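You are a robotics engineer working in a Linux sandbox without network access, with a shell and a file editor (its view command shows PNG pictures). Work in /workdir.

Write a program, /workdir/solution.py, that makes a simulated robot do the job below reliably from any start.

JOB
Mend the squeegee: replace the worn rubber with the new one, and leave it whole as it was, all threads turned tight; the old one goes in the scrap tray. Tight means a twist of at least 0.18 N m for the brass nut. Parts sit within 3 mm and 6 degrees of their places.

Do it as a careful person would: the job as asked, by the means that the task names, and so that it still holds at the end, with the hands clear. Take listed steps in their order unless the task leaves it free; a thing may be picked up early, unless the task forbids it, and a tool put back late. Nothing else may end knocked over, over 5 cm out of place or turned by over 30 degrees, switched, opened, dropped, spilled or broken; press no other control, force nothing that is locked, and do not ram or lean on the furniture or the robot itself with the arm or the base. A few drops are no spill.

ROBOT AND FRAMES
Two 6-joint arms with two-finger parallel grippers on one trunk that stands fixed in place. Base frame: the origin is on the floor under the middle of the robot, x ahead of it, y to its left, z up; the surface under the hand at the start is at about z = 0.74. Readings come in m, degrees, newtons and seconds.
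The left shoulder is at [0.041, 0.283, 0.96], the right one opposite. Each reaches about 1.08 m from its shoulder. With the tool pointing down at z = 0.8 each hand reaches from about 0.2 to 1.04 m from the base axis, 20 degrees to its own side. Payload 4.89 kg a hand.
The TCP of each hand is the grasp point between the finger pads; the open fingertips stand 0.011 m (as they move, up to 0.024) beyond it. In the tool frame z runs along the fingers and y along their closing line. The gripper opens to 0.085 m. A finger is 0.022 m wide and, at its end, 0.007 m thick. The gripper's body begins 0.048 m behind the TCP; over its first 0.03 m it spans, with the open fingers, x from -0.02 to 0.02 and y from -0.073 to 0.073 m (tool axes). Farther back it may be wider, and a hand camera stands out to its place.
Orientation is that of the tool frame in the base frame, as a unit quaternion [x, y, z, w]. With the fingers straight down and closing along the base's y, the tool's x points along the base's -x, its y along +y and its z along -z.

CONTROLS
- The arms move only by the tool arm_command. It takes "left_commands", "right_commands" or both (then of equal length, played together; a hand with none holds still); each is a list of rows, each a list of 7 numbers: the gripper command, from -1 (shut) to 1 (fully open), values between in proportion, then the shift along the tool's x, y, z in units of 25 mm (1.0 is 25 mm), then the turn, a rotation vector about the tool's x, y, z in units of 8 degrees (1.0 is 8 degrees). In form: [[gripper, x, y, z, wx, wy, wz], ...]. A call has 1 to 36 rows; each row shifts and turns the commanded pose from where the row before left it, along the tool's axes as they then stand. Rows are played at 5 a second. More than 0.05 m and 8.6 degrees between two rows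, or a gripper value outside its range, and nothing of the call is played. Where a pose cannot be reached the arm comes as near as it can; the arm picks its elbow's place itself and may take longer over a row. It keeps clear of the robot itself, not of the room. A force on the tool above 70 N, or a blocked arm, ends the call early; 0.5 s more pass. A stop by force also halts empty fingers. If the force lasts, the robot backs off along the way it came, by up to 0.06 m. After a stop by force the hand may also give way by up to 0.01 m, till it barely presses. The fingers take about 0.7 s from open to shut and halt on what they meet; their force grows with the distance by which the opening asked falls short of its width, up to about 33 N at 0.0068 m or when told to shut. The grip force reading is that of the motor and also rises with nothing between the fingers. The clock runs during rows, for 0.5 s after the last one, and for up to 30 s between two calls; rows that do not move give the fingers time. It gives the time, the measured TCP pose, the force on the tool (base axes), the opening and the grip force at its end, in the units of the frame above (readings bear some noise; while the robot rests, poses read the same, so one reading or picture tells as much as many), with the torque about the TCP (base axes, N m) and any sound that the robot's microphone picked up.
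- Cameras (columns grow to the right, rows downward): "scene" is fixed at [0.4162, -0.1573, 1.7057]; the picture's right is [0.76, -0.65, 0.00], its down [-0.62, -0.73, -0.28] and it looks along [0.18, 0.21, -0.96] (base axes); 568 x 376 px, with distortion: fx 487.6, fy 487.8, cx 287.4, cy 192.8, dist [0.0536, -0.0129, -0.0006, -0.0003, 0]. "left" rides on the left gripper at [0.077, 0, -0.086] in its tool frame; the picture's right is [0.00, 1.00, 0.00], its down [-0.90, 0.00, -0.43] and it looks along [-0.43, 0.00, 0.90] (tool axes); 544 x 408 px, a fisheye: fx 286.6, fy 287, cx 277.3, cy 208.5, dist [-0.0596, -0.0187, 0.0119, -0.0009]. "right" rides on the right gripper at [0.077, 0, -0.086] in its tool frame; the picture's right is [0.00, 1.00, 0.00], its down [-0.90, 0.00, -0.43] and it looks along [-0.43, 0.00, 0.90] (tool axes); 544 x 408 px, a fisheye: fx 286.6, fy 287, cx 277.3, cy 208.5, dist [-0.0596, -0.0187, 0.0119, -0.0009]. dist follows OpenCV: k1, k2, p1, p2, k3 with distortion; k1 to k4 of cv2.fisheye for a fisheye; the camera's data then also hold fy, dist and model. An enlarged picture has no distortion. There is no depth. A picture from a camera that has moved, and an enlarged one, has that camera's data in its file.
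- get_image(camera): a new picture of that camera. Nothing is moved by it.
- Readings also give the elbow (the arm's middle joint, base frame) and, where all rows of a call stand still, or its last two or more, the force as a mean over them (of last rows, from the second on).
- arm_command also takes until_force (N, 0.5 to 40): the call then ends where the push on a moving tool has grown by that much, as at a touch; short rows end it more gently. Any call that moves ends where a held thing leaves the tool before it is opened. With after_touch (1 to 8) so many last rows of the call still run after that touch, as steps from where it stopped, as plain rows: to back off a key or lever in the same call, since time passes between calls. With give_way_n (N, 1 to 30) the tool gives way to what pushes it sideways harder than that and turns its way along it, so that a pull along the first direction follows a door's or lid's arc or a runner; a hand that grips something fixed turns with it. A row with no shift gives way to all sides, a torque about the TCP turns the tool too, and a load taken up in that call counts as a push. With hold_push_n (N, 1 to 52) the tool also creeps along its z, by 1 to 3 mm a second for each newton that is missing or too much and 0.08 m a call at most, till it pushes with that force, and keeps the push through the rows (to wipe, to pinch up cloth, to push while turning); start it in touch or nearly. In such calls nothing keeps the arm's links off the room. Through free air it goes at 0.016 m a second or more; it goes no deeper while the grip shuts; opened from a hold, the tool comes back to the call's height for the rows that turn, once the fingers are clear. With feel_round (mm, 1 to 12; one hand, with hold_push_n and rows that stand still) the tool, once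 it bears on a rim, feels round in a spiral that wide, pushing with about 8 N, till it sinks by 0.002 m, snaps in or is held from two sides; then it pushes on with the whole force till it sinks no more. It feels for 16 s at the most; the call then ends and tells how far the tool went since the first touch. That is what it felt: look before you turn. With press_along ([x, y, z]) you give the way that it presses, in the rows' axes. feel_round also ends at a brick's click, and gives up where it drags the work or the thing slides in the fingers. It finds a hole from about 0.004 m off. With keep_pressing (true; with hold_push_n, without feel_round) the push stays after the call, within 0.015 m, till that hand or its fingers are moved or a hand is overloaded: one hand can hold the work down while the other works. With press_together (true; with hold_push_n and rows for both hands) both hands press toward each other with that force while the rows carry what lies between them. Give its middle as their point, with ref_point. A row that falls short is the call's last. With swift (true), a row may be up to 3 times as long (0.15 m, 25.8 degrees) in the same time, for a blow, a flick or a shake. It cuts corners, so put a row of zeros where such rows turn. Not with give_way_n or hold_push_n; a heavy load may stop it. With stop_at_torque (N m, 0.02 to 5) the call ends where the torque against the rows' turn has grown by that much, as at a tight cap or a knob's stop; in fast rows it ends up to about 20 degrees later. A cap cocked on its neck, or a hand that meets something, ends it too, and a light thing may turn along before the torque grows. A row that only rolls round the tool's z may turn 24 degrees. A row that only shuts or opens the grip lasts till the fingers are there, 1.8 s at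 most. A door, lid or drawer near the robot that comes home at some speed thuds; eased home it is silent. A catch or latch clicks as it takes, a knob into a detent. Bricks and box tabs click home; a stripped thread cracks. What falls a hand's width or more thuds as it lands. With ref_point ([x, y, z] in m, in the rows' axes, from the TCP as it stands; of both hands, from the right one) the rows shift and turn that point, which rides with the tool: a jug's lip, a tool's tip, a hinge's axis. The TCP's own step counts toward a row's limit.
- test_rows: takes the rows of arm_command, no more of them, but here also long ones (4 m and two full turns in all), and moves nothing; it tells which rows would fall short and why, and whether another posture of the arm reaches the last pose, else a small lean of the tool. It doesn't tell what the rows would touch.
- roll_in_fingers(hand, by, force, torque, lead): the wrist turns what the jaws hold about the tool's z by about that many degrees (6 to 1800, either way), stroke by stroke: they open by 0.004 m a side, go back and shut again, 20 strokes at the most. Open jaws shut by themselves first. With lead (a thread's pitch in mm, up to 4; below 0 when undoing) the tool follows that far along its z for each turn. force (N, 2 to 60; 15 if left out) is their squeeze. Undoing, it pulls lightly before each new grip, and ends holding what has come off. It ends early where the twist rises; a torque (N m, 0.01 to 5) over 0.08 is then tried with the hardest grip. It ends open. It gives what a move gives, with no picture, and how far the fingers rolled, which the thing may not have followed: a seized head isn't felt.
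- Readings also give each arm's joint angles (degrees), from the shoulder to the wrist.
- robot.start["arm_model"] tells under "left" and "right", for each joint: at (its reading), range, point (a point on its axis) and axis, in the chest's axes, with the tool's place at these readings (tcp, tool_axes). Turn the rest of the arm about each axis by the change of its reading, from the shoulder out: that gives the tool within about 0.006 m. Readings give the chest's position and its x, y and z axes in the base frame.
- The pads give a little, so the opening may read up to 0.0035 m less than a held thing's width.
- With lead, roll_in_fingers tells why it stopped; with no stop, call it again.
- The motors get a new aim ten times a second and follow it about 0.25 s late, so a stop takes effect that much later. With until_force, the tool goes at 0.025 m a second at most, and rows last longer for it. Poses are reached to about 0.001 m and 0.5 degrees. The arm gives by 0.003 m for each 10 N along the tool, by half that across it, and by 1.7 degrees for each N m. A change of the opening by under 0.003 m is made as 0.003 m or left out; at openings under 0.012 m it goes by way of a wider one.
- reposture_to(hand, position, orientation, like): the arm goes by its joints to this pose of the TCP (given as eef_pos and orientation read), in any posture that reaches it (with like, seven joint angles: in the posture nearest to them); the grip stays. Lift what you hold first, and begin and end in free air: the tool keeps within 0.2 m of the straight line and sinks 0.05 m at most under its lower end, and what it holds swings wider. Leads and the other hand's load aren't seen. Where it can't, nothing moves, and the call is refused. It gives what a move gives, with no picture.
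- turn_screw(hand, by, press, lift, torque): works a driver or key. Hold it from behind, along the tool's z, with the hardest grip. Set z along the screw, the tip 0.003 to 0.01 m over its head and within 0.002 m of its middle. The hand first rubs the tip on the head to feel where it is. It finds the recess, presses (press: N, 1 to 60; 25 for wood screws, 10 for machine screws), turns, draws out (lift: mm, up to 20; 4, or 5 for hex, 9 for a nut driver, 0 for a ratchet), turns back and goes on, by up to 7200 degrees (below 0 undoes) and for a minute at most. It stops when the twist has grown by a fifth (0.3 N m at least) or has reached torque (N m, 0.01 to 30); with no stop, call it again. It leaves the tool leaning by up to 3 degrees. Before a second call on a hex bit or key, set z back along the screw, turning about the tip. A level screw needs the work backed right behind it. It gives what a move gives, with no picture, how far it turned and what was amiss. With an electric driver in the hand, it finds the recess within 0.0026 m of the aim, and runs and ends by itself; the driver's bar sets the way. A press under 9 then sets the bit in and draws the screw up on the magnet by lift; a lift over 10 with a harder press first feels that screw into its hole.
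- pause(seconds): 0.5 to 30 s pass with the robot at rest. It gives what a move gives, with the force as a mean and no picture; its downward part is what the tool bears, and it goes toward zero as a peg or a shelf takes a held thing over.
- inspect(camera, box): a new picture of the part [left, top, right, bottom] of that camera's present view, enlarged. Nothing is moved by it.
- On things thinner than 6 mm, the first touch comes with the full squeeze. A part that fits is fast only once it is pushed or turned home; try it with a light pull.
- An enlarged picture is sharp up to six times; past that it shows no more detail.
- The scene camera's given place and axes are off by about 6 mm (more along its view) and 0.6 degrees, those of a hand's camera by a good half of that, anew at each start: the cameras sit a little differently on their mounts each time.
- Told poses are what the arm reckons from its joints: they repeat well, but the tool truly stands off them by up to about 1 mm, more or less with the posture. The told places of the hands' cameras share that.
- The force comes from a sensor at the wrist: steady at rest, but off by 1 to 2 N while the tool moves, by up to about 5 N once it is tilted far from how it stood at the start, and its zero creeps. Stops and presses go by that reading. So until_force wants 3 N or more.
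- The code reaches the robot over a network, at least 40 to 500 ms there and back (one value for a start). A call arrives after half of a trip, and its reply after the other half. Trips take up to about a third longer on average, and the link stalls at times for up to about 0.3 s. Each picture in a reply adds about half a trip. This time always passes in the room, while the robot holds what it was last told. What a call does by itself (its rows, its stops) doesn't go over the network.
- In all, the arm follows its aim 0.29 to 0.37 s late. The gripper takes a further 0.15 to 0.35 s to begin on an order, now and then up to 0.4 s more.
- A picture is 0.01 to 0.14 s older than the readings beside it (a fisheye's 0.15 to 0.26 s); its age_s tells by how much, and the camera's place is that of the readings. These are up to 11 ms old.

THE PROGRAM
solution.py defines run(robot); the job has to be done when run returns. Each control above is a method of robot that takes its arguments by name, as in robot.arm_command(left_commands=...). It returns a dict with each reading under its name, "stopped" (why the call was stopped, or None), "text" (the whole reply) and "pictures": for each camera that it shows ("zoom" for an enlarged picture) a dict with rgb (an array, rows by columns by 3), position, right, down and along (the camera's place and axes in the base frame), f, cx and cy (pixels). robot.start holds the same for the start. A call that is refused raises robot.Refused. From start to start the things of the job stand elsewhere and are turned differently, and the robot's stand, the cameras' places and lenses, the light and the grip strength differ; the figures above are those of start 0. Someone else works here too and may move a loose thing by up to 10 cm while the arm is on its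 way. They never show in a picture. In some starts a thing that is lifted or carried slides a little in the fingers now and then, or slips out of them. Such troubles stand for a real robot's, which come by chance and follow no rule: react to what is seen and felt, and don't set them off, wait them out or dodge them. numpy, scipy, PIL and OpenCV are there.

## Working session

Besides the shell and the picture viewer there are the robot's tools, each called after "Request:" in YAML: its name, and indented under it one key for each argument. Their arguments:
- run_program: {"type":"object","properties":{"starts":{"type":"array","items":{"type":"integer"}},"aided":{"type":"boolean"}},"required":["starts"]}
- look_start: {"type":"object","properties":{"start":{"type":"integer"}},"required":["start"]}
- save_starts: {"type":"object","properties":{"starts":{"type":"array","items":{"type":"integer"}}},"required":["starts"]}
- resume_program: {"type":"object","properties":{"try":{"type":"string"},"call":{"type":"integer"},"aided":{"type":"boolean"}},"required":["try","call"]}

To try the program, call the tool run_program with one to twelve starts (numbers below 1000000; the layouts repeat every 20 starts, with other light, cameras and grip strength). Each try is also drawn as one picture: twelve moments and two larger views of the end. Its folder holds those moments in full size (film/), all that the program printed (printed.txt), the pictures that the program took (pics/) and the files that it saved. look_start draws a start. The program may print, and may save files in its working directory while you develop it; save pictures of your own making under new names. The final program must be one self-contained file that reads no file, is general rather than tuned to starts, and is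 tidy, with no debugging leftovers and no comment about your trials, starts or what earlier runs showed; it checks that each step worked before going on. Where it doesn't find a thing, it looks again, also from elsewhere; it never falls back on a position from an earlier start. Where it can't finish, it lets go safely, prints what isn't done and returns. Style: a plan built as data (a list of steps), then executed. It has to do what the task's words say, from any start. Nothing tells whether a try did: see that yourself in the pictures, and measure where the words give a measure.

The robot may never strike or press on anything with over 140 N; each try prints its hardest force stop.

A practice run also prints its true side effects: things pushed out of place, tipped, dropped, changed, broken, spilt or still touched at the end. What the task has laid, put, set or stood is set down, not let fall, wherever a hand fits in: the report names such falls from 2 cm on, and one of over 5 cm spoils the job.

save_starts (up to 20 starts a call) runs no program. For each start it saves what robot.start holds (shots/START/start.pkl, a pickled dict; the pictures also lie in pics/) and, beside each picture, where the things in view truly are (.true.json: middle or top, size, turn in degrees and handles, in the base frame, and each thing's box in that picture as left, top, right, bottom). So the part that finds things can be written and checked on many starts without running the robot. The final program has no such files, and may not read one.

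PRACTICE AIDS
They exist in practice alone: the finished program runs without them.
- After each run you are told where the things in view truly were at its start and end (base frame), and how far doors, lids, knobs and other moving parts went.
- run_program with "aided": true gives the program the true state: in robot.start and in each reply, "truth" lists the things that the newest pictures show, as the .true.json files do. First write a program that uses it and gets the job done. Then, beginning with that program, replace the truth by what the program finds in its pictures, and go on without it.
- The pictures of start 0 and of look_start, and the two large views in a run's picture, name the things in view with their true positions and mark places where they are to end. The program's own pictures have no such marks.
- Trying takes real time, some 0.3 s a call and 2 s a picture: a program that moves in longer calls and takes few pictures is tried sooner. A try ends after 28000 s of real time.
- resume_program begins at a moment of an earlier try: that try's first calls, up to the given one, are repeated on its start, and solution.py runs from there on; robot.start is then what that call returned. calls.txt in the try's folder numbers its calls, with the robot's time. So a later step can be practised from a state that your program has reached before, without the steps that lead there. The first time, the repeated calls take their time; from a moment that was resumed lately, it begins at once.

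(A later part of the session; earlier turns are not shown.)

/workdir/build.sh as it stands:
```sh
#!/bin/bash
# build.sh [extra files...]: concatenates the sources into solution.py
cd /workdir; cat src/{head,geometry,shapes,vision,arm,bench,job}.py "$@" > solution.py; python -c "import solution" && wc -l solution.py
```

```bash
cd /workdir && cat src/arm.py src/bench.py
```

```text
# ---------------------------------------------------------------- moving

FLIP = np.diag([-1.0, 1.0, -1.0, 1.0])
ROW_UNITS = np.array([0.025, 0.025, 0.025, 8, 8, 8])
PLAY = np.array([0.001, 0.001, 0.001, 0.6, 0.6, 0.6])  # how nearly the arm reaches its commanded pose
OPEN = 0.085
SHUT = 0.0


class Failed(Exception):
    """A step did not work out; the text says what was seen or felt."""


def require(condition, complaint):
    if not condition:
        raise Failed(complaint)


class Arm:
    """One arm with its gripper and camera.

    `pose` is measured and `aim` is commanded. Both are the tool's, flipped upright: a level pose
    means fingers straight down and closing along y, with the camera on the -x side.
    """

    def __init__(self, robot, side):
        self.robot, self.side = robot, side
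        self.shoulder = np.array([0.06, 0.42 if side == 'left' else -0.42])
        self.mount, self.board_colour = np.zeros(6), None
        self.aim, self.zero = np.eye(4), np.zeros((2, 3))
        self.read(robot.start)
        self.jaws = self.width

    def read(self, reply, rows=()):
        """Take over the readings after these rows; gives why they were stopped, if they were.

        Rows are relative and the commanded pose is never told, so it is reckoned from the rows and
        drawn toward the measured pose.
        """
        turn = Rotation.from_quat(reply[self.side + '_orientation']).as_rotvec(degrees=True)
        self.pose = frame(reply[self.side + '_eef_pos'], turn) @ FLIP
        self.place = self.pose[:3, 3]
        self.width = reply[self.side + '_width']
        self.wrench = np.array([reply[self.side + '_ft_force'], reply[self.side + '_ft_torque']])
        for row in rows:
            self.aim = nudged(self.aim @ FLIP, row[1:] * ROW_UNITS) @ FLIP
        doubt = np.clip(offset_between(self.pose, self.aim), -PLAY, PLAY)
        self.aim = nudged(self.pose, doubt / 2) if rows and not reply['stopped'] else self.pose
        return reply['stopped']

    def tare(self):
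        self.zero = self.wrench @ self.pose[:3, :3]

    @property
    def force(self):
        return self.wrench[0] - self.pose[:3, :3] @ self.zero[0]

    @property
    def twist(self):
        return self.wrench[1] @ self.pose[:3, 2] - self.zero[1, 2]

    def distance(self, pose):
        return np.linalg.norm(pose[:2, 3] - self.shoulder)

    def neutral(self, pose):
        """The heading at which the wrist stands in the middle of its range, at the place of this pose."""
        x, y = pose[:2, 3] - self.shoulder
        return np.degrees(np.arctan2(y, x) + np.sign(self.shoulder[1]) * 0.134 / np.hypot(x, y))

    def wrist(self, pose):
        """How far the wrist is turned from its middle in this pose."""
        return wrap(heading(frame(turn=-leaning(pose)) @ pose) - self.neutral(pose))

    def easiest(self, pose):
        """The pose or its half turn, whichever the wrist takes more easily."""
        return min(pose, pose @ HALF_TURN, key=lambda option: abs(self.wrist(option)))

    def row(self, shift=(0, 0, 0), turn=(0, 0, 0)):
        return [min(2 * self.jaws / OPEN - 1, 1.0), *(np.append(shift, turn) / ROW_UNITS).tolist()]

    def rows(self, start, goal, stride=0.03, count=1):
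        """Rows for a straight move that never winds the wrist past its stop."""
        ends = np.array([[*pose[:3, 3], *leaning(pose), self.neutral(pose) + self.wrist(pose)]
                         for pose in (start, goal)])
        change = ends[1] - ends[0]
        count = int(np.ceil(max(count, np.linalg.norm(change[:3]) / stride, np.linalg.norm(change[3:]) / 8)))
        way = np.linspace(*ends, count + 1)
        poses = frame(way[:, :3], way[:, 3:6]) @ frame(turn=way[:, 6:] * UP) @ FLIP
        return [self.row(*offset_between(*step).reshape(2, 3)) for step in zip(poses, poses[1:])]

    def roll_rows(self, angle, rise=0.0):
        """Rows that turn the hand about its own axis, anticlockwise as seen from above."""
        count = max(1, int(np.ceil(abs(angle) / 23)))
        return [self.row(-rise / count * UP, -angle / count * UP)] * count

    def play(self, rows, **stops):
        """Play rows; true if one of the given stops ended them. Any other stop is a failure."""
        for first in range(0, len(rows), 36):
            batch = rows[first:first + 36]
            stopped = self.read(self.robot.arm_command(**{self.side + '_commands': batch}, **stops), batch)
            if stopped:
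                require(stops and 'left the tool' not in stopped, f'the {self.side} hand was stopped: {stopped}')
                return True
        return False

    def move(self, *goals, stride=0.03):
        legs = zip([self.aim, *goals], goals)
        self.play([row for leg in legs for row in self.rows(*leg, stride)] + [self.row()] * 2)

    def push(self, goal, force, stride):
        """Go toward a pose; true if a touch ended the move."""
        return self.play(self.rows(self.aim, goal, stride), until_force=force)

    def settle(self, goal):
        """Get closer to a pose than one move does. The arm ignores tiny steps, so each try makes a hop."""
        self.move(goal)
        for _ in range(4):
            if np.linalg.norm(self.place[:2] - goal[:2, 3]) > 0.0004:
                self.move(raised(goal, 0.003), goal)
        require(np.linalg.norm(self.place - goal[:3, 3]) < 0.002, f'the {self.side} hand does not reach its aim')

    def travel(self, goal, height):
        """Go to a pose, crossing over at no less than a height."""
        over = [raised(pose, height - pose[2, 3]) for pose in (self.aim, goal) if pose[2, 3] < height - 0.002]
        self.move(*over, goal, stride=0.035)

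    def set_jaws(self, width):
        self.jaws = width
        self.play([self.row()])

    def look(self, *details):
        """The camera's view, followed by enlarged views round the given points."""
        picture = self.robot.get_image(camera=self.side)['pictures'][self.side]
        wide = View(picture, self.mount, self.pose @ FLIP, self.width, self.board_colour)
        views, size = [wide], wide.image.shape[1::-1]
        for point in details:
            half = np.clip(picture['f'] * 0.035 / np.linalg.norm(point - picture['position']), 45, 100)
            middle = np.clip(wide.project(point), half, np.subtract(size, half))
            box = [int(value) for value in (*(middle - half), *(middle + half))]
            zoom = self.robot.inspect(camera=self.side, box=box)['pictures']['zoom']
            views.append(View(zoom, self.mount, self.pose @ FLIP, self.width, wide.board))
        return views


def move_both(arms, shifts, stride, **stops):
    """Shift both hands in step; true if one of the given stops ended it."""
    count = max(1, np.linalg.norm(shifts, axis=1).max() / stride)
    rows = [arm.rows(arm.aim, frame(shift) @ arm.aim, 1.0, count) + [arm.row()] * 3 for arm, shift in zip(arms, shifts)]
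    reply = arms[0].robot.arm_command(**{arm.side + '_commands': own for arm, own in zip(arms, rows)}, **stops)
    for arm, own in zip(arms, rows):
        arm.read(reply, own)
    require(stops or not reply['stopped'], f"the hands were stopped: {reply['stopped']}")
    return bool(reply['stopped'])


# ---------------------------------------------------------------- finding, taking and setting down

CROSSING = 0.075  # an empty hand crosses the work with its TCP this high
CLEARANCE = STUD_TOP + 0.007  # a carried part's lowest point stays this high
FAR_EDGE = 0.14  # the board ends this far beyond the studs, and the leaflet stands behind it
LOOKOUTS = [(-0.05, 0.0), (-0.05, 0.14), (-0.05, -0.14), (-0.17, 0.0)]
NUT_GRIP = 0.0025 + fingertip(HUB_WIDTH)  # height of the TCP over the foot of a nut that it holds
NUT_OPENING = 0.044
NUT_ROW = -0.108  # the nuts wait on the board behind the cradle
BITE = 0.006  # how far the fingertips reach down the sides of a strip

Load = namedtuple('Load', 'key grasp home width')


class Bench:
    """Both arms, what is known of the things before them, and the skills that all steps share."""

    def __init__(self, robot):
        self.rng = np.random.default_rng(0)
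        self.arms = [Arm(robot, 'left'), Arm(robot, 'right')]
        self.frames = {}  # the squeegee's pose as each arm measures it
        self.places = {}  # where each part was last, in the squeegee's axes; the nuts go by their numbers
        self.load = None

    @property
    def squeegee(self):
        return self.frames[self.arm]

    def at(self, x, y, z, yaw=0.0):
        return self.squeegee @ level([x, y, z], yaw)

    def height(self, pose):
        return pose[2, 3] - self.squeegee[2, 3]

    def note(self, key, pose):
        self.places[key] = np.linalg.inv(self.squeegee) @ pose

    def where(self, key):
        return self.squeegee @ self.places[key]

    def update_squeegee(self, pose):
        """Take over a new measure of its place and heading, for both arms."""
        change = raised(upright(pose), -self.height(pose)) @ np.linalg.inv(self.squeegee)
        self.frames = {arm: change @ old for arm, old in self.frames.items()}

    def go(self, pose, arm=None):
        (arm or self.arm).travel(pose, (self.squeegee[2, 3] if self.frames else BAR_HEIGHT) + CROSSING)

    def park(self, arm):
        aside = level([0.5, arm.shoulder[1] + (self.squeegee[1, 3] / 2 if self.frames else 0), 1.0])
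        if np.linalg.norm(arm.place - aside[:3, 3]) > 0.03:
            self.go(aside, arm)

    def switch(self, arm):
        """Work with this arm; the other one gets out of its way."""
        self.park(self.arms[arm is self.arms[0]])
        self.arm = arm
        return arm

    def use(self, *poses):
        """Work with the arm that reaches these poses more easily."""
        return self.switch(min(self.arms, key=lambda arm: max(map(arm.distance, poses)) - 0.02 * (arm is self.arm)))

    def look_from(self, pose, *details):
        self.go(pose)
        return self.arm.look(*details)

    def fit_near(self, shape, views, pose, spread):
        """The best fit within a few times the spread of a pose."""
        seeds = nudged(pose, self.rng.normal(size=(2000, 6)) * spread * 1.5)
        return search(shape, views, seeds, np.array(spread), self.rng)

    def fit_within(self, part, views, pose, radius, avoid=()):
        """The best fit of any heading within a radius of a pose, away from the poses to avoid."""
        centre = np.append(pose[:2, 3], self.squeegee[2, 3] + part.rest)
        seeds = scatter(part.shape, views[-1], centre, radius, self.rng, part.rise, part.spread[3] * 1.5)
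        for other in avoid:
            seeds = seeds[np.linalg.norm(seeds[:, :2, 3] - other[:2, 3], axis=1) > 0.022]
        if not len(seeds):
            return Fit(pose, -1, 0)
        fit = search(part.shape, views, seeds, part.spread, self.rng)
        flat = refine(part.shape, views, upright(fit.pose), part.spread * [1, 1, 1, 0, 0, 1])
        fit = flat if flat.edges > fit.edges - 0.06 else fit
        _, y, z = placed(np.linalg.inv(self.squeegee), fit.pose[:3, 3])
        return fit if y < FAR_EDGE and z > part.rest - 0.02 and tilt(fit.pose) < 45 else Fit(pose, -1, 0)

    def sightings(self, guess, *forms, avoid=()):
        """Views that seem to show a part in one of its forms, with its rough pose. The search widens from a guess."""
        for x, y in LOOKOUTS:
            self.arm.jaws = OPEN
            lookout = level([guess[0, 3] + x, guess[1, 3] + y, self.squeegee[2, 3] + 0.15], heading(guess))
            views = self.look_from(self.arm.easiest(lookout))
            for radius in (0.03, 0.13, 0.33):
                fit = max((self.fit_within(form, views, guess, radius, avoid) for form in forms), key=merit)
                if fit.colour > 0.35 and fit.edges > forms[0].doubtful:
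                    yield views, fit.pose
        raise Failed(f'the {forms[0].name} is not to be seen')

    def locate(self, part):
        """The pose of a part that fits two views well, or three fairly well."""
        for views, pose in self.sightings(self.where(part), part):
            for count, turn in enumerate((25, -25, 70)):
                above = raised(upright(pose), max(0.085, CROSSING - self.height(pose)))
                views = views[-1:] + self.look_from(self.arm.easiest(above) @ frame(turn=turn * UP))
                fit = self.fit_within(part, views, pose, 0.04)
                if fit.colour < 0.35:
                    break
                repeated = count > 0 and gap_between(pose, fit.pose, part.shape.points) < 0.003
                pose = fit.pose
                if fit.edges > (part.doubtful if repeated else part.certain):
                    self.note(part, pose)
                    return pose

    def refind_squeegee(self):
        """The board is loose, so after a mishap see whether the cradle still stands where it did."""
        arm, pose, views = self.use(self.squeegee), self.squeegee, []
        arm.jaws = OPEN
        for height, yaw, reach in ((0.14, 90, 0.12), (0.09, 0, 0.01)):
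            views += self.look_from(arm.easiest(pose @ level([0, -0.02, height], yaw)))
            seeds = nudged(pose, self.rng.uniform(-1, 1, (20000, 6)) * [reach, reach, 0, 0, 0, 200 * reach])
            fit = search(CRADLE, views, seeds, ON_BOARD, self.rng)
            require(fit.colour > 0.4 and fit.pose[:3, 0] @ pose[:3, 0] > 0, 'the cradle is not clearly seen')
            pose = fit.pose
        unmoved = refine(CRADLE, views, self.squeegee, ON_BOARD / 4, 0.002)
        if fit.edges > unmoved.edges + 0.05 and gap_between(self.squeegee, pose, CRADLE.points) > 0.003:
            self.update_squeegee(pose)

    def reach(self, pose, opening, slack=0.0, arm=None):
        """Come down on a pose, ready to stop at a touch; true if the fingers got to within the slack of it."""
        arm = arm or self.arm
        arm.jaws = opening
        self.go(pose @ frame(max(0.028, CROSSING - self.height(pose)) * UP), arm)
        arm.tare()
        touched = arm.push(pose @ frame(0.012 * UP), 4, 0.004) or arm.push(pose, 4, 0.003)
        return not touched or placed(np.linalg.inv(pose), arm.place)[2] < slack

    def feel(self, spot, margin, force=3):
        """How far over a spot the shut fingers meet something, pressing with a force."""
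        arm = self.arm
        if self.reach(arm.easiest(raised(spot, fingertip(SHUT) + margin)), SHUT):
            require(arm.push(raised(arm.aim, -margin - 0.012), force, 0.001), 'the fingers met nothing')
        return arm.place[2] - fingertip(SHUT) - spot[2, 3]

    def take(self, key, pose, width, lowest, clearance=CLEARANCE, home=None):
        """Shut the fingers on a part at this pose and lift its lowest point clear of the work.

        If the step fails, the part is put back where it was, or at its home if one is given.
        """
        arm = self.arm
        arm.set_jaws(SHUT)
        require(abs(arm.width - width + 0.001) < 0.003, f'the fingers shut to {arm.width * 1000:.0f} mm')
        self.load = Load(key, np.linalg.inv(arm.pose) @ pose, pose if home is None else home, arm.width)
        rise = max(0.012, self.squeegee[2, 3] + clearance - lowest)
        require(not arm.push(raised(arm.aim, rise), 12, 0.005), 'the part is caught')
        self.check_hold()

    def check_hold(self):
        require(self.arm.width > self.load.width - 0.003, 'the part has slipped in the fingers')

    def load_pose(self):
        return self.arm.pose @ self.load.grasp

    def hand_for(self, pose):
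        return pose @ np.linalg.inv(self.load.grasp)

    def carry(self, pose, turned_by=1.0):
        """Bring the load to a pose; it has its last heading after the given share of the way."""
        aim = self.hand_for(pose)
        self.arm.move(frame((1 - turned_by) * (self.arm.place - aim[:3, 3])) @ aim, aim, stride=0.02)
        self.check_hold()

    def regard_load(self, shape, spread, *details):
        """Measure anew how the load sits in the fingers."""
        pose = self.load_pose()
        views = self.arm.look(*(placed(pose, point) for point in details))
        fit = refine(shape, views, pose, spread)
        if fit.edges < 0.75:
            fit = max(fit, self.fit_near(shape, views, pose, spread), key=lambda option: option.edges)
        require(fit.edges > 0.6, 'the part in the fingers is not clearly seen')
        self.load = self.load._replace(grasp=np.linalg.inv(self.arm.pose) @ facing(fit.pose, pose))

    def lower_load(self, pose):
        """Lower the load till it bears on something; gives how far over the height of a pose that is."""
        arm = self.arm
        if not arm.push(self.hand_for(raised(pose, 0.005)), 4, 0.003):
            arm.push(raised(arm.aim, -0.012), 3, 0.001)
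        self.check_hold()
        return self.load_pose()[2, 3] - pose[2, 3]

    def release(self):
        """Open the fingers a little and draw them clear."""
        arm = self.arm
        if self.load:
            self.note(self.load.key, self.load_pose())
            self.load = None
        if arm.jaws == SHUT:
            arm.set_jaws(min(arm.width + 0.012, OPEN))
        arm.move(arm.aim @ frame(0.035 * UP))

    def let_go(self):
        """After a failure: put back what is still held and lift the hand clear."""
        arm = self.arm
        try:
            if self.load:
                arm.set_jaws(SHUT)
            if self.load and arm.width > 0.002:
                sunk = 0.01 * (arm.width < self.load.width - 0.003)  # a nut that slides out hangs by its wings
                self.load = self.load._replace(grasp=raised(self.load.grasp, -sunk), width=arm.width)
                home = self.load.home
                arm.move(raised(arm.aim, max(0.0, CLEARANCE + 0.005 - self.height(self.load_pose()))), stride=0.005)
                self.carry(raised(home, max(0.012, CLEARANCE + 0.005 - self.height(home))))
                self.lower_load(home)
        finally:
            self.release()

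    def pick_strip(self, strip, pose, goal):
        """Take a strip across its middle, or beside that where the fingers find no room."""
        arm = self.arm
        turn = min(np.eye(4), HALF_TURN, key=lambda turn: max(abs(arm.wrist(end @ turn)) for end in (pose, goal)))
        depth = strip.thickness / 2 - BITE + fingertip(strip.width)
        for along in (0, 0.025, -0.025):
            if self.reach(pose @ frame([along, 0, depth]) @ turn, strip.width + 0.013, slack=0.001):
                return self.take(strip, pose, strip.width, placed(pose, strip.corners)[:, 2].min())
            arm.move(arm.aim @ frame(0.02 * UP))
        raise Failed(f'the fingers find no room beside the {strip.name}')

    def see_nut(self, pose):
        """Two enlarged views of a place, and the nut that stands or lies there, if there is one."""
        self.arm.jaws = NUT_OPENING
        above = self.arm.easiest(raised(upright(pose), CROSSING - self.height(pose)))
        views = [self.look_from(above @ frame([x, 0, 0]), pose[:3, 3] + 0.01 * UP)[1] for x in (0.06, -0.01)]
        seeds = frame(pose[:3, 3] + self.rng.uniform(-0.013, 0.013, (12000, 3)),
                      self.rng.uniform(-180, 180, (12000, 1)) * UP)
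        for form, turn, least in ((NUT, np.eye(4), 0.45), (TOPPLED, TOPPLE, 0.75)):
            leaned = nudged(seeds, self.rng.normal(size=(len(seeds), 6)) * form.spread)
            fit = search(form.shape, views, leaned, form.spread / 2, self.rng)
            if fit.colour > least and fit.edges > 0.75:
                return views, fit.pose @ turn
        return views, None

    def find_nut(self, number):
        """The pose of a loose nut: the one left under this number, or else one that no other number claims."""
        others = [self.where(other) for other in range(len(STUD_X)) if other != number]
        guesses = (pose for _, pose in self.sightings(self.where(number), NUT, TOPPLED, avoid=others))
        for guess in chain([self.where(number)], guesses):
            nut = self.see_nut(guess)[1]
            if nut is not None and all(np.linalg.norm((nut - other)[:2, 3]) > 0.008 for other in others):
                self.note(number, nut)
                return nut

    def wing_grips(self, nut, wait):
        """The hand's poses for taking a nut across its wing tips and for setting it down at its waiting place.

        A toppled nut is first laid there with its top toward the robot. From there it is stood up:
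        the hand leans over till the nut will tip onto its foot by itself.
        """
        wrist = self.arm.wrist
        grip = level(placed(nut, 0.015 * UP), heading(nut) + 90)
        grip = grip if grip[:3, 0] @ nut[:3, 2] < 0 else grip @ HALF_TURN
        angle, toppled = wrap(heading(wait) - heading(grip)), tilt(nut) > 45
        if toppled and tilt(nut) < 125 and abs(angle) < 70 and (grip - wait)[:3, 3] @ wait[:3, 0] < 0:
            sideways = self.arm.easiest(wait @ frame(turn=90 * UP)) @ frame(turn=[0, 55, 0])
            return grip @ frame(turn=[0, 75 - tilt(nut), 0]) @ frame([0.01, 0, 0]), sideways
        outward = np.sign((grip - self.squeegee)[:3, 3] @ wait[:3, 0] * np.cos(np.radians(angle)))
        grip = grip @ frame([0.009 * outward * toppled, 0, 0])
        turn = frame(turn=np.clip(angle, -120, 120) * UP)
        grip = min(grip, grip @ HALF_TURN, key=lambda way: max(abs(wrist(way)), abs(wrist(way @ turn))))
        return grip, grip @ turn

    def fetch_nut(self, number, nut):
        """Bring a stray nut, standing or toppled, to its waiting place."""
        arm, wait = self.arm, self.at(STUD_X[number], NUT_ROW, BOARD, 90)
        grip, end = self.wing_grips(nut, wait)
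        lowest = placed(nut, NUT.shape.points)[:, 2].min()
        depth = grip[2, 3] - lowest + 0.002
        require(self.reach(grip @ frame((fingertip(WING_SPAN) - depth) * UP), WING_SPAN + 0.007, slack=depth),
                'the nut is boxed in')
        arm.move(arm.aim @ frame(0.0015 * UP))
        self.take(number, nut, WING_SPAN, lowest, CLEARANCE + 0.008)
        goal = end @ self.load.grasp
        goal[:3, 3] = wait[:3, 3] + (goal[2, 3] - placed(goal, NUT.shape.points)[:, 2].min()) * UP
        self.carry(raised(goal, CLEARANCE + 0.008 - BOARD))
        self.lower_load(goal)
        self.release()

    def waiting_nut(self, number):
        """The pose of a loose nut, after seeing to it that it stands on the board behind the cradle."""
        for _ in range(4):
            nut = self.find_nut(number)
            x, y, z = self.places[number][:3, 3]
            if tilt(nut) < 45 and abs(z - BOARD) < 0.003 and abs(y - NUT_ROW) < 0.018 and abs(x) < HALF_LENGTH:
                return raised(nut, BOARD - z)
            self.fetch_nut(number, nut)
        raise Failed('the nut does not stand on the board')

    def pick_nut(self, number):
        nut = self.waiting_nut(number)
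        if not self.reach(self.arm.easiest(raised(nut, NUT_GRIP)), 0.026, slack=0.002):
            self.fetch_nut(number, nut)
            raise Failed('the nut was boxed in')
        passes_others = abs(self.places[number][0, 3] - STUD_X[number]) > 0.03
        self.take(number, nut, HUB_WIDTH, nut[2, 3], CLEARANCE + 0.008 * passes_others)
```

```bash
cd /workdir && cat src/job.py
```

```text
# ---------------------------------------------------------------- the steps

SEARCH_PLACES = [(0.66, 0.0), (0.66, 0.25), (0.66, -0.25), (0.45, 0.0), (0.45, 0.3), (0.45, -0.3), (0.8, 0.0)]
STACK_ROW = 0.075  # the bar and the worn rubber wait in front of the cradle
THREAD = 0.006  # how far a nut travels on its stud
FIRST_WING_ANGLE = 28  # started at this angle to the bar, a nut ends with its wings about along it
CENTRING = 0.00007  # how far the hand gives way per newton that a nut pulls it aside
TIGHT = 0.26  # N m, well over the 0.18 asked for


class Job(Bench):

    def find_squeegee(self):
        for x, y in SEARCH_PLACES:
            lookout = level([x, y, BAR_HEIGHT + 0.2])
            self.use(lookout).jaws = OPEN
            views = self.look_from(lookout)
            seeds = scatter(SQUEEGEE, views[0], np.array([x, y, BAR_HEIGHT]), 0.3, self.rng)
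            fit = search(SQUEEGEE, views, seeds, ON_BOARD, self.rng)
            if fit.colour > 0.35 and fit.edges > 0.25:
                self.frames = {arm: fit.pose for arm in self.arms}
                return
        raise Failed('the squeegee is not to be seen')

    def measure_squeegee(self, side):
        """View it from three sides and touch its bar; that also tells how this hand's camera sits."""
        arm = self.switch(next(arm for arm in self.arms if arm.side == side))
        arm.jaws, rough, sightings = OPEN, self.squeegee, []
        ahead = arm.neutral(rough) + wrap(heading(rough) - arm.neutral(rough), 90)
        for turn, height in ((0, 0.14), (90, 0.09), (0, 0.075), (-90, 0.075)):
            views = self.look_from(level(raised(rough, height)[:3, 3], ahead + turn), placed(rough, 0.01 * UP))
            rough = self.fit_near(SQUEEGEE, views[:1], rough, (0.005, 0.004, 0, 0, 0, 1)).pose
            starts = rough @ frame(grid(np.linspace(-0.008, 0.008, 5), 0, 0))
            fit = best_fit(SQUEEGEE, views, starts, (0.003, 0.003, 0.004, 0.5, 0.5, 1), 0.003)
            require(fit.colour > 0.35 and fit.edges > 0.5, 'the squeegee is not clearly seen')
            sightings.append((views, fit.pose))
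        _, rough, _ = calibrate(sightings, rough)
        rough = raised(rough, self.feel(rough @ frame([STUD_X[2] / 2, 0, 0]), 0.012))
        mount, squeegee, error = calibrate(sightings, rough)
        require(error < 0.0005, 'the views of the squeegee do not agree')
        arm.mount, arm.board_colour, self.frames[arm] = mount, sightings[2][0][0].board, squeegee
        self.places = {BAR: SEATS[BAR], WORN: SEATS[WORN], **dict(enumerate(frame(grid(STUD_X, 0, 0))))}

    def find_part(self, part):
        self.note(part, next(self.sightings(level(self.squeegee[:3, 3]), part))[1])

    def measure_studs(self, views):
        for steps in (np.linspace(-0.003, 0.003, 5), np.linspace(-0.009, 0.009, 11)):
            starts = self.squeegee @ frame(grid(steps, steps, 0))
            fit = best_fit(STUDS, views, starts, (0.0015, 0.0015, 0.0003, 0, 0, 0.7), 0.0015)
            if fit.edges > 0.7:
                break
        require(fit.edges > 0.5, 'the studs are not clearly seen')
        self.update_squeegee(fit.pose)

    def nut_on_stud(self, number):
        """The pose of the nut on this stud, or None if the stud is seen bare."""
        stud = self.at(STUD_X[number], 0, 0)
        views, nut = self.see_nut(stud)
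        if nut is not None and tilt(nut) < 45 and np.linalg.norm((nut - stud)[:2, 3]) < 0.009:
            return nut
        self.measure_studs(views)
        return None

    def wound_up(self, pose, direction):
        """The pose or its half turn, whichever leaves the wrist room for a long stroke."""
        return pose if -150 <= direction * self.arm.wrist(pose) < 30 else pose @ HALF_TURN

    def strokes(self, direction, **stops):
        """Turn the nut between the fingers by half turns, anticlockwise for direction 1.

        Yields after each, with the nut still held: its height, and whether a stop ended the stroke.
        """
        arm = self.arm
        height = self.height(arm.aim) - NUT_GRIP
        for _ in range(24):
            arm.jaws, angle = SHUT, 90 * direction - arm.wrist(arm.aim)
            rise = np.clip(height + PITCH * angle / 360, 0, max(THREAD, height)) - height
            stopped = arm.play([arm.row(), *arm.roll_rows(angle, rise)], **stops)
            require(abs(arm.width - HUB_WIDTH) < 0.003, 'the nut is not between the fingers')
            height += rise
            yield height, stopped
            axis = np.append((arm.aim[:3, 3] + CENTRING * arm.force)[:2], self.squeegee[2, 3] + height + NUT_GRIP)
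            back = -180 * direction if direction * arm.wrist(arm.aim) > 30 else 0
            arm.jaws = NUT_OPENING
            arm.play([arm.row(), *arm.rows(arm.aim, level(axis, heading(arm.aim))), *arm.roll_rows(back)])
            arm.tare()
        raise Failed('the nut turns without end')

    def grip_on_stud(self, nut, direction):
        nut = raised(nut, -self.height(nut)) if self.height(nut) < 0.001 else nut
        grip = self.wound_up(raised(nut, NUT_GRIP), direction)
        require(self.reach(grip, NUT_OPENING, slack=0.001), 'the fingers do not get round the nut')

    def comes_free(self):
        """Try the held nut with a light pull."""
        arm, held = self.arm, self.arm.aim
        arm.move(raised(held, 0.003))
        if arm.force[2] > -1.5:
            return True
        arm.move(held)
        return False

    def take_nut_off(self, number):
        arm = self.use(self.squeegee)
        nut = self.nut_on_stud(number)
        if nut is not None:
            self.grip_on_stud(nut, 1)
            strokes_at_top = 0
            for height, _ in self.strokes(1):
                strokes_at_top += height > THREAD - 0.0002
                if strokes_at_top > 1 and self.comes_free():
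                    break
            nut = arm.pose @ frame(-NUT_GRIP * UP)
            wait = facing(self.at(STUD_X[number], NUT_ROW, BOARD), nut)
            self.take(number, nut, HUB_WIDTH, nut[2, 3], home=wait)
            self.carry(raised(wait, self.height(self.load_pose()) - BOARD))
            self.lower_load(wait)
            self.release()
        self.waiting_nut(number)

    def holes(self, strip, pose):
        """The lower ends of a strip's outer holes, in the squeegee's axes."""
        ends = grid([STUD_X[0], STUD_X[2]], -strip.hole_offset, -strip.thickness / 2)
        return placed(np.linalg.inv(self.squeegee) @ pose, ends)

    def on_studs(self, strip, pose):
        x, y, z = self.holes(strip, pose).T
        return np.hypot(np.abs(x) - STUD_X[2], y).max() < 0.004 and z.max() < STUD_TOP - 0.004

    def flank(self, arm, strip):
        """Set a hand's fingers beside one end of a seated strip; gives the way toward the strip."""
        squeegee, opening = self.frames[arm], 0.016
        end = np.sign(squeegee[1, 0] * arm.shoulder[1])
        corner = squeegee @ level([end * (HALF_LENGTH + 0.004), strip.hole_offset, CRADLE_TOP], 90 + 90 * end)
        touching = corner @ frame(turn=[0, -4, 0]) @ frame([-0.011, 0, fingertip(opening)])
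        require(self.reach(raised(touching, 0.004), opening, arm=arm) and arm.push(raised(touching, -0.004), 3, 0.001),
                "the cradle's end is not where it was seen")
        arm.move(raised(arm.aim, max(0.0015, SEATS[strip][2, 3] - 0.002 - CRADLE_TOP)))
        arm.tare()
        return corner[:3, 0]

    def lift_by_ends(self, strip):
        """The handle's ridge leaves no room for a finger, so both hands take a strip off by its ends."""
        def squeeze():
            return np.array([-arm.force @ way for arm, way in zip(self.arms, inward)])

        inward = np.array([self.flank(arm, strip) for arm in self.arms])
        rise = CLEARANCE + strip.thickness / 2 - SEATS[strip][2, 3]
        try:
            move_both(self.arms, 0.003 * inward, 0.002)
            for _ in range(10):
                if squeeze().mean() < 10:
                    move_both(self.arms, 0.001 * inward * (squeeze() < squeeze().min() + 3)[:, None], 0.002)
            for shift, stride in ((rise * UP, 0.003), ((STACK_ROW - strip.hole_offset) * self.squeegee[:3, 1], 0.01)):
                require(squeeze().min() > 5, f'the hands have no hold on the {strip.name}')
                move_both(self.arms, [shift, shift], stride)
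            self.places[strip] = frame([0, STACK_ROW, strip.rest])
        finally:
            move_both(self.arms, [-0.052 * UP] * 2, 0.002, until_force=4)
            move_both(self.arms, -0.008 * inward, 0.002)
            move_both(self.arms, [0.08 * UP] * 2, 0.02)

    def lay_strip(self, strip, pose, goal, margin):
        """Take a strip and lay it down, either way round, within a margin of the height of a goal."""
        arm = self.arm
        pose = arm.easiest(pose)
        goal = min(goal, goal @ HALF_TURN, key=lambda end: abs(arm.wrist(end)) + abs(arm.wrist(end) - arm.wrist(pose)))
        self.pick_strip(strip, pose, goal)
        self.carry(raised(goal, CLEARANCE + strip.thickness / 2 - self.height(goal)))
        require(self.lower_load(goal) < margin, f'the {strip.name} does not go down')
        self.release()

    def take_strip_off(self, strip):
        self.use(self.squeegee)
        if self.on_studs(strip, self.locate(strip)):
            self.lift_by_ends(strip)
            self.use(self.squeegee)
            require(not self.on_studs(strip, self.locate(strip)), f'the {strip.name} is still on the studs')
        if self.places[strip][1, 3] < STACK_ROW / 2 and abs(self.places[strip][0, 3]) < HALF_LENGTH:
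            self.lay_strip(strip, self.where(strip), self.at(0, STACK_ROW, strip.rest), 0.015)

    def put_on_studs(self, strip):
        """Measure the studs from beside them and the held strip over them, then slide it down."""
        arm, seat = self.arm, SEATS[strip]
        over = CLEARANCE + strip.thickness / 2 - seat[2, 3]
        ahead = np.sign(self.hand_for(self.squeegee @ seat)[:3, 0] @ self.squeegee[:3, 0])
        for x, y in ((0, 0), (0, 0), (0, 0.001), (0, -0.001), (0.001, 0), (-0.001, 0)):
            self.carry(self.at(0.015 * ahead, 0.065, seat[2, 3] + over), turned_by=0.35)
            studs = placed(self.squeegee, [[STUD_X[0] * ahead, 0, 0.005], [0, 0, 0.005]])
            self.measure_studs(arm.look(*studs))
            goal = self.at(x, y, 0) @ seat
            self.carry(raised(goal, over))
            self.regard_load(strip.squeezed(arm.width), (0.004, 0.001, 0.002, 1.5, 2, 0.7),
                             [STUD_X[0] * ahead, -strip.hole_offset, 0], [0, -strip.hole_offset, 0])
            arm.settle(self.hand_for(raised(goal, over)))
            lowest = max(0.0, RIDGE_TOP + BITE - seat[2, 3] - strip.thickness / 2)
            if self.lower_load(raised(goal, lowest)) < 0.008:
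                return self.release()
            arm.move(self.hand_for(raised(goal, over)), stride=0.005)
        raise Failed(f'the {strip.name} does not go onto the studs')

    def fit_strip(self, strip):
        self.use(self.where(strip), self.squeegee)
        pose, goal = self.locate(strip), self.squeegee @ SEATS[strip]
        if not self.on_studs(strip, pose):
            self.pick_strip(strip, pose if strip.hole_offset else facing(pose, goal), goal)
            self.put_on_studs(strip)
            pose = self.locate(strip)
            require(self.on_studs(strip, pose), f'the {strip.name} does not lie on the studs')
        top = SEATS[strip][2, 3] + strip.thickness / 2
        for x, _, z in sorted(self.holes(strip, pose), key=lambda hole: -hole[2]):
            gap = self.feel(self.at(x / 2, 0, top), max(z + strip.thickness - top, 0) + 0.005, force=6)
        require(abs(gap) < 0.0015, f'the {strip.name} does not lie flat in its seat')

    def in_tray(self, pose, tray):
        corners = placed(np.linalg.inv(tray) @ pose, WORN.corners)
        return np.all(np.abs(corners[:, :2]) < np.add(TRAY_INSIDE, 0.002)) and corners[:, 2].max() < -0.007

    def scrap_worn(self):
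        self.use(self.where(WORN), self.where(TRAY))
        tray, pose = self.locate(TRAY), self.locate(WORN)
        if not self.in_tray(pose, tray):
            self.lay_strip(WORN, pose, raised(tray, WORN.thickness / 2 - TRAY_DEPTH), 0.005)
            require(self.in_tray(self.locate(WORN), self.locate(TRAY)), 'the worn rubber does not lie in the tray')

    def start_nut(self, number):
        """Set a loose nut on its stud, feeling round till it sinks over the tip."""
        arm = self.arm
        self.pick_nut(number)
        goal = self.at(STUD_X[number], 0, THREAD, FIRST_WING_ANGLE)
        goal = arm.easiest(self.hand_for(goal)) @ self.load.grasp
        self.carry(raised(goal, self.height(self.load_pose()) - THREAD))
        picked = self.load.grasp
        self.regard_load(NUT.shape, (0.002, 0.0007, 0.002, 1, 4, 6), 0.01 * UP)
        seen = self.load.grasp
        require(gap_between(picked, seen, hub()) < 0.0025 and tilt(seen) < 5, 'the nut has slid in the fingers')
        self.load = self.load._replace(grasp=raised(upright(seen), picked[2, 3] - seen[2, 3]))
        arm.settle(self.hand_for(raised(goal, CLEARANCE - THREAD)))
        if 0.001 < self.lower_load(goal) < 0.005:
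            arm.play([arm.row()] * 3, hold_push_n=6, feel_round=3)
        require(abs(self.height(self.load_pose()) - THREAD) < 0.0015, 'the nut does not go onto the stud')
        self.release()

    def snug(self):
        """Go on in small steps till the twist, read twice at rest, is enough; false if it does not rise."""
        arm, twists = self.arm, []
        while arm.wrist(arm.aim) > -155 and (len(twists) < 8 or max(twists[-2:]) > 0.08):
            arm.play(arm.roll_rows(-5) + [arm.row()] * 2)
            twists.append(arm.twist)
            if len(twists) > 1 and min(twists[-2:]) > TIGHT:
                return True
        return False

    def put_nut_on(self, number):
        arm = self.use(self.squeegee)
        nut = self.nut_on_stud(number)
        if nut is None:
            self.start_nut(number)
            nut = self.nut_on_stud(number)
        require(nut is not None, 'the nut does not stay on the stud')
        self.grip_on_stud(nut, -1)
        if self.height(nut) > THREAD - 0.002:
            arm.set_jaws(SHUT)
            arm.move(raised(arm.aim, -0.001))
        for _, stopped in self.strokes(-1, stop_at_torque=0.1):
            if stopped and self.snug():
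                break
        arm.set_jaws(NUT_OPENING)
        self.release()
        nut = self.nut_on_stud(number)
        require(nut is not None and self.height(nut) < 0.0015, 'the nut is not down on the bar')
        self.note(number, nut)

    def recover(self):
        self.let_go()
        if all(arm.board_colour is not None for arm in self.arms):
            self.refind_squeegee()

    def withdraw(self):
        for arm in self.arms:
            self.park(arm)


# ---------------------------------------------------------------- the plan

Step = namedtuple('Step', 'title action arguments')

PLAN = [
    Step('find the squeegee', Job.find_squeegee, ()),
    *(Step(f'measure it with the {side} hand', Job.measure_squeegee, (side,)) for side in ('left', 'right')),
    *(Step(f'find the {part.name}', Job.find_part, (part,)) for part in (NEW, TRAY)),
    *(Step(f'take nut {number + 1} off', Job.take_nut_off, (number,)) for number in (0, 1, 2)),
    *(Step(f'lift the {strip.name} off', Job.take_strip_off, (strip,)) for strip in (BAR, WORN)),
    Step('lay the worn rubber in the scrap tray', Job.scrap_worn, ()),
    *(Step(f'put the {strip.name} on the studs', Job.fit_strip, (strip,)) for strip in (NEW, BAR)),
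    *(Step(f'put nut {number + 1} on and turn it tight', Job.put_nut_on, (number,)) for number in (1, 0, 2)),
]
ATTEMPTS = 5


def attempt(robot, title, action, *arguments):
    """Run an action; true if it worked, else it says why not."""
    try:
        action(*arguments)
    except (Failed, robot.Refused) as failure:
        print(f'{title}: {failure}')
        return False
    return True


def run(robot):
    job = Job(robot)
    for index, step in enumerate(PLAN):
        for _ in range(ATTEMPTS):
            if attempt(robot, step.title, step.action, job, *step.arguments):
                break
            attempt(robot, 'let go and look again', job.recover)
        else:
            print('Not done:', '; '.join(left.title for left in PLAN[index:]))
            break
    else:
        print('Done: the squeegee has its new rubber, its nuts are tight and the worn rubber is in the tray.')
    attempt(robot, 'withdraw', job.withdraw)
```

```bash
cd /workdir && cat dev/hook.py dev/mk.sh dev/t24.py dev/e7.py; ls; ls tries 2>/dev/null | tail -20
```

```text
# ======== development hook (not part of the final program)
import pickle as _pk, time as _tm
np.set_printoptions(precision=4, suppress=True, linewidth=220)
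def _log(*a):
    with open('log.txt', 'a') as f: print(*a, file=f)
class _Proxy:
    def __init__(s, robot): s._r = robot; s.n = 0; s.truth = []; s.time = robot.start['time_s']; s.pics = 0
    def __getattr__(s, name):
        f = getattr(s._r, name)
        if name in ('start', 'Refused'): return f
        def call(**k):
            r = f(**k); s.n += 1; s.time = r.get('time_s', s.time)
            t = r.get('truth')
            if t and name == 'get_image': s.truth = t['things'] if isinstance(t, dict) else t
            if name == 'arm_command':
                for side in ('left', 'right'):
                    if side + '_commands' in k:
                        H = frame(r[side + '_eef_pos'], Rotation.from_quat(r[side + '_orientation']).as_rotvec(degrees=True)) @ FLIP
                        more = [l for l in r['text'].split('\n') if l and not l.startswith(('left', 'right', 'chest', 'time', 'stopped', 'hardest'))]
                        _log(f"   .{s.n} {s.time:.0f}s {side[0]} n{len(k[side + '_commands'])}", H[:3, 3], f'y{heading(H):.1f} t{tilt(H):.1f} w', r[side + '_width'], 'f', r[side + '_ft_force'], 'tz', r[side + '_ft_torque'][2], {a: b for a, b in k.items() if 'commands' not in a} or '', (r['stopped'] or '').replace('stopped in row ', 'STOP').replace('hand): the ', '')[:40], str(more)[:100] if more else '')
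            return r
        return call
_P = None; _J = None
_NAMES = {id(NEW.shape): 'new rubber', id(WORN.shape): 'worn rubber', id(BAR.shape): 'clamp bar', id(NUT.shape): 'brass nut', id(TOPPLED.shape): 'brass nut', id(TRAY.shape): 'scrap tray', id(SQUEEGEE): 'clamp bar', id(STUDS): 'handle', id(CRADLE): 'handle'}
_look = Arm.look
def _look2(self, *d):
    v = _look(self, *d); _P.pics += 1
    for w in v: w.tag = _P.pics
    out = {'views': [dict(w.lens, rgb=cv2.imencode('.png', w.lens['rgb'])[1]) for w in v], 'mount': self.mount, 'tool': self.pose @ FLIP, 'w': self.width, 'board': self.board_colour, 'truth': _P.truth, 'side': self.side, 'squeegee': _J.frames.get(self)}
    _pk.dump(out, open(f'v{_P.pics:03d}.pkl', 'wb')); return v
Arm.look = _look2
def _report(kind, shape, views, fit):
    name = _NAMES.get(id(shape)) or {'green': 'new rubber', 'steel': 'clamp bar', 'worn': 'worn rubber'}[shape.spots[0][0]]
    p = fit.pose @ (TOPPLE if shape is TOPPLED.shape else np.eye(4)); c = placed(p, {'brass nut': [0, 0, .01], 'scrap tray': [0, 0, -.014], 'handle': [0, -.024, -.009]}.get(name, [0, 0, -.005 * (shape is SQUEEGEE)]))
    xs = [x for x in _P.truth if name in x['name']]; e = ''
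    if xs:
        x = min(xs, key=lambda x: np.linalg.norm(x['centre'] - c)); e = f"ERR {((c - x['centre']) * 1e3).round(1)} yaw {wrap(heading(p) - x['yaw'] - 90 * (name == 'scrap tray'), 180):.1f} true tilt {x['tilt']}"
    _log(f'  {kind} {name} v{[w.tag for w in views]}', p[:3, 3], f'y{heading(p):.1f} t{tilt(p):.1f} col {fit.colour:.2f} edg {fit.edges:.2f}', e)
_search, _refine, _calibrate, _best = search, refine, calibrate, best_fit
_depth = [0]
def search(shape, views, *a):
    _depth[0] += 1; fit = _search(shape, views, *a); _depth[0] -= 1; _report('search', shape, views, fit); return fit
def refine(shape, views, *a):
    fit = _refine(shape, views, *a)
    if not _depth[0]: _report('refine', shape, views, fit)
    return fit
def best_fit(shape, views, *a):
    _depth[0] += 1; fit = _best(shape, views, *a); _depth[0] -= 1
    if not _depth[0]: _report('best', shape, views, fit)
    return fit
def calibrate(*a):
    r = _calibrate(*a); _log('  calibrate', r[0] * [1e3, 1e3, 1e3, 1, 1, 1], r[1][:3, 3], round(heading(r[1]), 2), round(r[2] * 1e3, 2)); return r
_KEYS = {'NEW': NEW, 'WORN': WORN, 'BAR': BAR, 'TRAY': TRAY}
_attempt = attempt
def attempt(robot, title, action, *arguments):
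    j = _J; names = {v: k for k, v in _KEYS.items()}
    st = {'arms': [(a.mount.tolist(), None if a.board_colour is None else a.board_colour.tolist(), a.jaws) for a in j.arms], 'arm': j.arms.index(j.arm), 'frames': [j.frames[a].tolist() for a in j.arms] if j.frames else None, 'places': {names.get(k, k): v.tolist() for k, v in j.places.items()}, 'title': title}
    open(f'state{_P.n:04d}.txt', 'w').write(repr(st).replace('np.float64', 'float'))
    _log(f'== {title} (call {_P.n}, {_P.time:.0f}s)')
    def wrapped(*a):
        try: action(*a)
        except Exception as e: _log('!! FAILED', repr(e)); raise
    return _attempt(robot, title, wrapped, *arguments)
_init = Job.__init__
def _init2(self, robot):
    global _J
    _init(self, robot); _J = self
    if _STATE:
        for a, (m, b, w) in zip(self.arms, _STATE['arms']): a.mount, a.board_colour, a.jaws = np.array(m), b and np.array(b), w
        self.arm = self.arms[_STATE['arm']]; self.frames = dict(zip(self.arms, map(np.array, _STATE['frames'])))
        self.places = {_KEYS.get(k, k): np.array(v) for k, v in _STATE['places'].items()}
Job.__init__ = _init2
_run = run
_STATE = None; _LAST = None
def run(robot):
    global _P
    _P = _Proxy(robot)
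    titles = [s.title for s in PLAN]
    PLAN[:] = PLAN[titles.index(_STATE['title']) if _STATE else 0:next(i + 1 for i, t in enumerate(titles) if _LAST in t) if _LAST else None]
    _run(_P); _log('END', _P.time)
#!/bin/bash
# mk.sh run call [extra.py] : dev build that resumes from that state
cd /workdir; st=$(cat runs/$1/state$(printf %04d $2).txt)
echo "
_STATE = $st" > /tmp/st.py
if [ -n "$3" ]; then grep -v STATE_TEXT $3 >> /tmp/st.py; fi
./build.sh dev/hook.py /tmp/st.py
import re,glob,sys,numpy as np
for d in sorted(glob.glob(f'runs/{sys.argv[1]}_start*')):
    out=[]
    for p in open(d+'/log.txt').read().split('== '):
        if not p.startswith('put nut') or '!!' in p: continue
        R=[(float(m[1]),float(m[2]),float(m[3]),m[4]) for m in re.finditer(r'\.\d+ \d+s . n\d+ \[.*?\] y(\S+) t\S+ w (\S+) f \[.*?\] tz (\S+) (.*)',p)]
        k=max(i for i,r in enumerate(R) if 'stop_at' in r[3]); j=next(i for i in range(k,len(R)) if R[i][1]>.03)
        n=sum('stop_at' in r[3] for r in R); fr=sum('feel_round' in r[3] for r in R)
        out.append(f"{n}{'f'*fr} "+' '.join(f'{r[2]-R[j][2]:.2f}'[-3:] for r in R[max(k+1,j-4):j]))
    print(d[9:].ljust(8),' | '.join(o.ljust(20) for o in out))

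_STATE['title'] = 'wait 0'
def _wait(job, n):
    job.use(job.squeegee)
    if n == 0:
        for k in range(3): job.places[k] = level([STUD_X[k], NUT_ROW, BOARD])
    job.waiting_nut(n)
PLAN[:] = [Step(f'wait {n}', _wait, (n,)) for n in range(3)]
ATTEMPTS = 2
build.sh
dev
pics
runs
shots
solution.py
src
start0
v
```

```bash
cd /workdir && python dev/t24.py 025; tail -5 runs/025_start14/calls.txt; ls runs/025_start14 | grep state | tail -3; tail -32 runs/025_start14/log.txt | cut -c1-200
```

```text
start1   13 .04 .20 .30 .39   | 13 .04 .28 .34       | 13 .17 .25 .29 .33  
start12  13 .26 .26 .33 .39   | 13 .02 .23 .37 .42   | 13 .03 .00 .33 .38  
start13  13 .05 .18 .38 .38   | 13f .19 .21 .29 .32  | 13f .00 .05 .30 .40 
start14  12 .21 .23 .38 .33   | 13f .21 .23 .27 .44  | 12f .20 .20 .27 .40 
start15  13f .36 .27 .39 .50  | 13f .05 .21 .41 .43  | 13f .01 .03 .33 .39 
start16  12f .22 .21 .29 .31  | 12f .30 .25 .50 .47  | 12f .23 .19 .28 .26 
start17  12 .31 .24 .32 .45   | 12 .21 .26 .37 .41   | 12 .14 .23 .43 .41  
start18  13 .18 .19 .25 .29   | 13 .01 .08 .34 .34   | 13 .18 .22 .32 .43  
start19  13 .17 .21 .26 .32   | 13 .26 .26 .37 .43   | 13 .24 .24 .26 .42  
start4   12 .15 .21 .30 .33   | 13f .00 .04 .28 .31  | 12f .24 .22 .38 .27 
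start8   12f .22 .21 .31 .34  | 13f .02 .09 .28 .33  | 12f .25 .24 .35 .47 
start9   12 .20 .21 .26 .34   | 13f .26 .20 .40 .34  | 12 .25 .27 .44 .36  
614 1319.3 s inspect
615 1320.9 s arm_command
616 1321.0 s get_image
617 1321.2 s inspect
618 1325.8 s arm_command
state0463.txt
state0540.txt
state0617.txt
   .586 1245s r n9 [ 0.6298 -0.1639  0.8086] y-78.3 t0.2 w 0.014 f [-0.8, 2.4, 1.1] tz 0.03 {'stop_at_torque': 0.1}  
   .587 1248s r n10 [ 0.6303 -0.1649  0.8086] y101.8 t0.2 w 0.0439 f [0.5, -0.1, -0.4] tz 0.0   
   .588 1252s r n9 [ 0.6301 -0.1643  0.8079] y-78.2 t0.2 w 0.014 f [-1.0, 2.1, 1.7] tz 0.03 {'stop_at_torque': 0.1}  
   .589 1256s r n10 [ 0.6301 -0.1644  0.8079] y102.0 t0.2 w 0.0437 f [0.6, -0.4, -0.7] tz -0.03   
   .590 1260s r n9 [ 0.6301 -0.1648  0.8074] y-78.3 t0.1 w 0.014 f [0.3, -0.8, 2.1] tz 0.03 {'stop_at_torque': 0.1}  
   .591 1264s r n10 [ 0.6302 -0.1649  0.8074] y102.0 t0.4 w 0.0437 f [0.6, -0.1, -0.8] tz -0.02   
   .592 1268s r n9 [ 0.6298 -0.1644  0.8071] y-78.4 t0.1 w 0.014 f [-0.7, 1.9, -0.7] tz 0.01 {'stop_at_torque': 0.1}  
   .593 1271s r n10 [ 0.6299 -0.1645  0.8072] y101.9 t0.0 w 0.0437 f [0.7, -0.6, -0.7] tz -0.02   
   .594 1275s r n9 [ 0.6301 -0.1651  0.8065] y-78.6 t0.0 w 0.014 f [0.2, -0.8, 2.1] tz 0.01 {'stop_at_torque': 0.1}  
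   .595 1278s r n10 [ 0.63   -0.165   0.8064] y101.6 t0.1 w 0.0437 f [0.6, -0.5, -0.8] tz -0.01   
   .596 1281s r n9 [ 0.6299 -0.1647  0.8058] y-78.0 t0.2 w 0.014 f [0.4, -0.3, 1.9] tz 0.01 {'stop_at_torque': 0.1}  
   .597 1285s r n10 [ 0.6304 -0.1647  0.8057] y102.1 t0.2 w 0.0437 f [0.9, -0.2, -0.4] tz -0.02   
   .598 1290s r n9 [ 0.63   -0.1646  0.8052] y-78.3 t0.3 w 0.014 f [0.7, -0.2, -0.6] tz 0.01 {'stop_at_torque': 0.1}  
   .599 1293s r n10 [ 0.6301 -0.1651  0.8051] y101.8 t0.4 w 0.0437 f [1.1, -0.4, -0.6] tz -0.02   
   .600 1297s r n9 [ 0.6303 -0.1652  0.8046] y-76.0 t0.3 w 0.014 f [-0.1, -0.5, -0.8] tz -0.17 {'stop_at_torque': 0.1} STOP9 (right torque grew by the amount a 
   .601 1298s r n3 [ 0.6303 -0.1652  0.8046] y-80.6 t0.3 w 0.014 f [0.4, -0.3, -0.9] tz 0.1   
   .602 1300s r n3 [ 0.6303 -0.1652  0.8046] y-85.6 t0.3 w 0.0135 f [0.6, -0.5, -0.7] tz 0.02   
   .603 1301s r n3 [ 0.6303 -0.1652  0.8046] y-90.6 t0.3 w 0.0135 f [1.1, -0.3, -0.8] tz 0.0   
   .604 1302s r n3 [ 0.6303 -0.1652  0.8045] y-95.7 t0.3 w 0.0133 f [0.7, 0.0, -0.8] tz 0.04   
   .605 1304s r n3 [ 0.6301 -0.1652  0.8045] y-100.5 t0.3 w 0.0127 f [0.6, -0.2, -0.6] tz 0.15   
   .606 1305s r n3 [ 0.6299 -0.1652  0.8045] y-105.5 t0.3 w 0.0127 f [0.7, 0.7, -0.9] tz 0.19   
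   .607 1307s r n3 [ 0.6296 -0.165   0.8046] y-110.4 t0.3 w 0.0127 f [0.6, -1.3, -0.8] tz 0.19   
   .608 1308s r n3 [ 0.6296 -0.165   0.8046] y-115.1 t0.3 w 0.0133 f [-0.4, -0.7, 0.9] tz 0.26   
   .609 1309s r n3 [ 0.6297 -0.1649  0.8046] y-120.1 t0.3 w 0.0133 f [-2.3, -1.3, 0.1] tz 0.39   
   .610 1311s r n1 [ 0.63   -0.1649  0.8047] y-120.7 t0.3 w 0.0439 f [0.8, -0.1, -0.5] tz -0.01   
   .611 1312s r n4 [ 0.63   -0.1649  0.8397] y-120.7 t0.3 w 0.0439 f [0.4, -0.3, -0.8] tz -0.01   
   .612 1319s r n30 [ 0.6291 -0.1059  0.8529] y90.2 t0.1 w 0.0439 f [0.6, -0.3, -0.4] tz -0.01   
   .615 1321s r n4 [ 0.6286 -0.1751  0.8532] y90.2 t0.1 w 0.0439 f [0.6, 0.1, -0.7] tz -0.02   
  search brass nut v[86, 87] [ 0.6297 -0.1654  0.7774] y-96.6 t0.0 col 0.99 edg 0.99 ERR [-0.3 -0.4 -1.6] yaw 0.4 true tilt 0
== withdraw (call 617, 1321s)
   .618 1326s r n14 [ 0.4986 -0.4649  0.9999] y-0.2 t0.1 w 0.0439 f [0.9, 0.1, -0.7] tz -0.01   
END 1325.8
```

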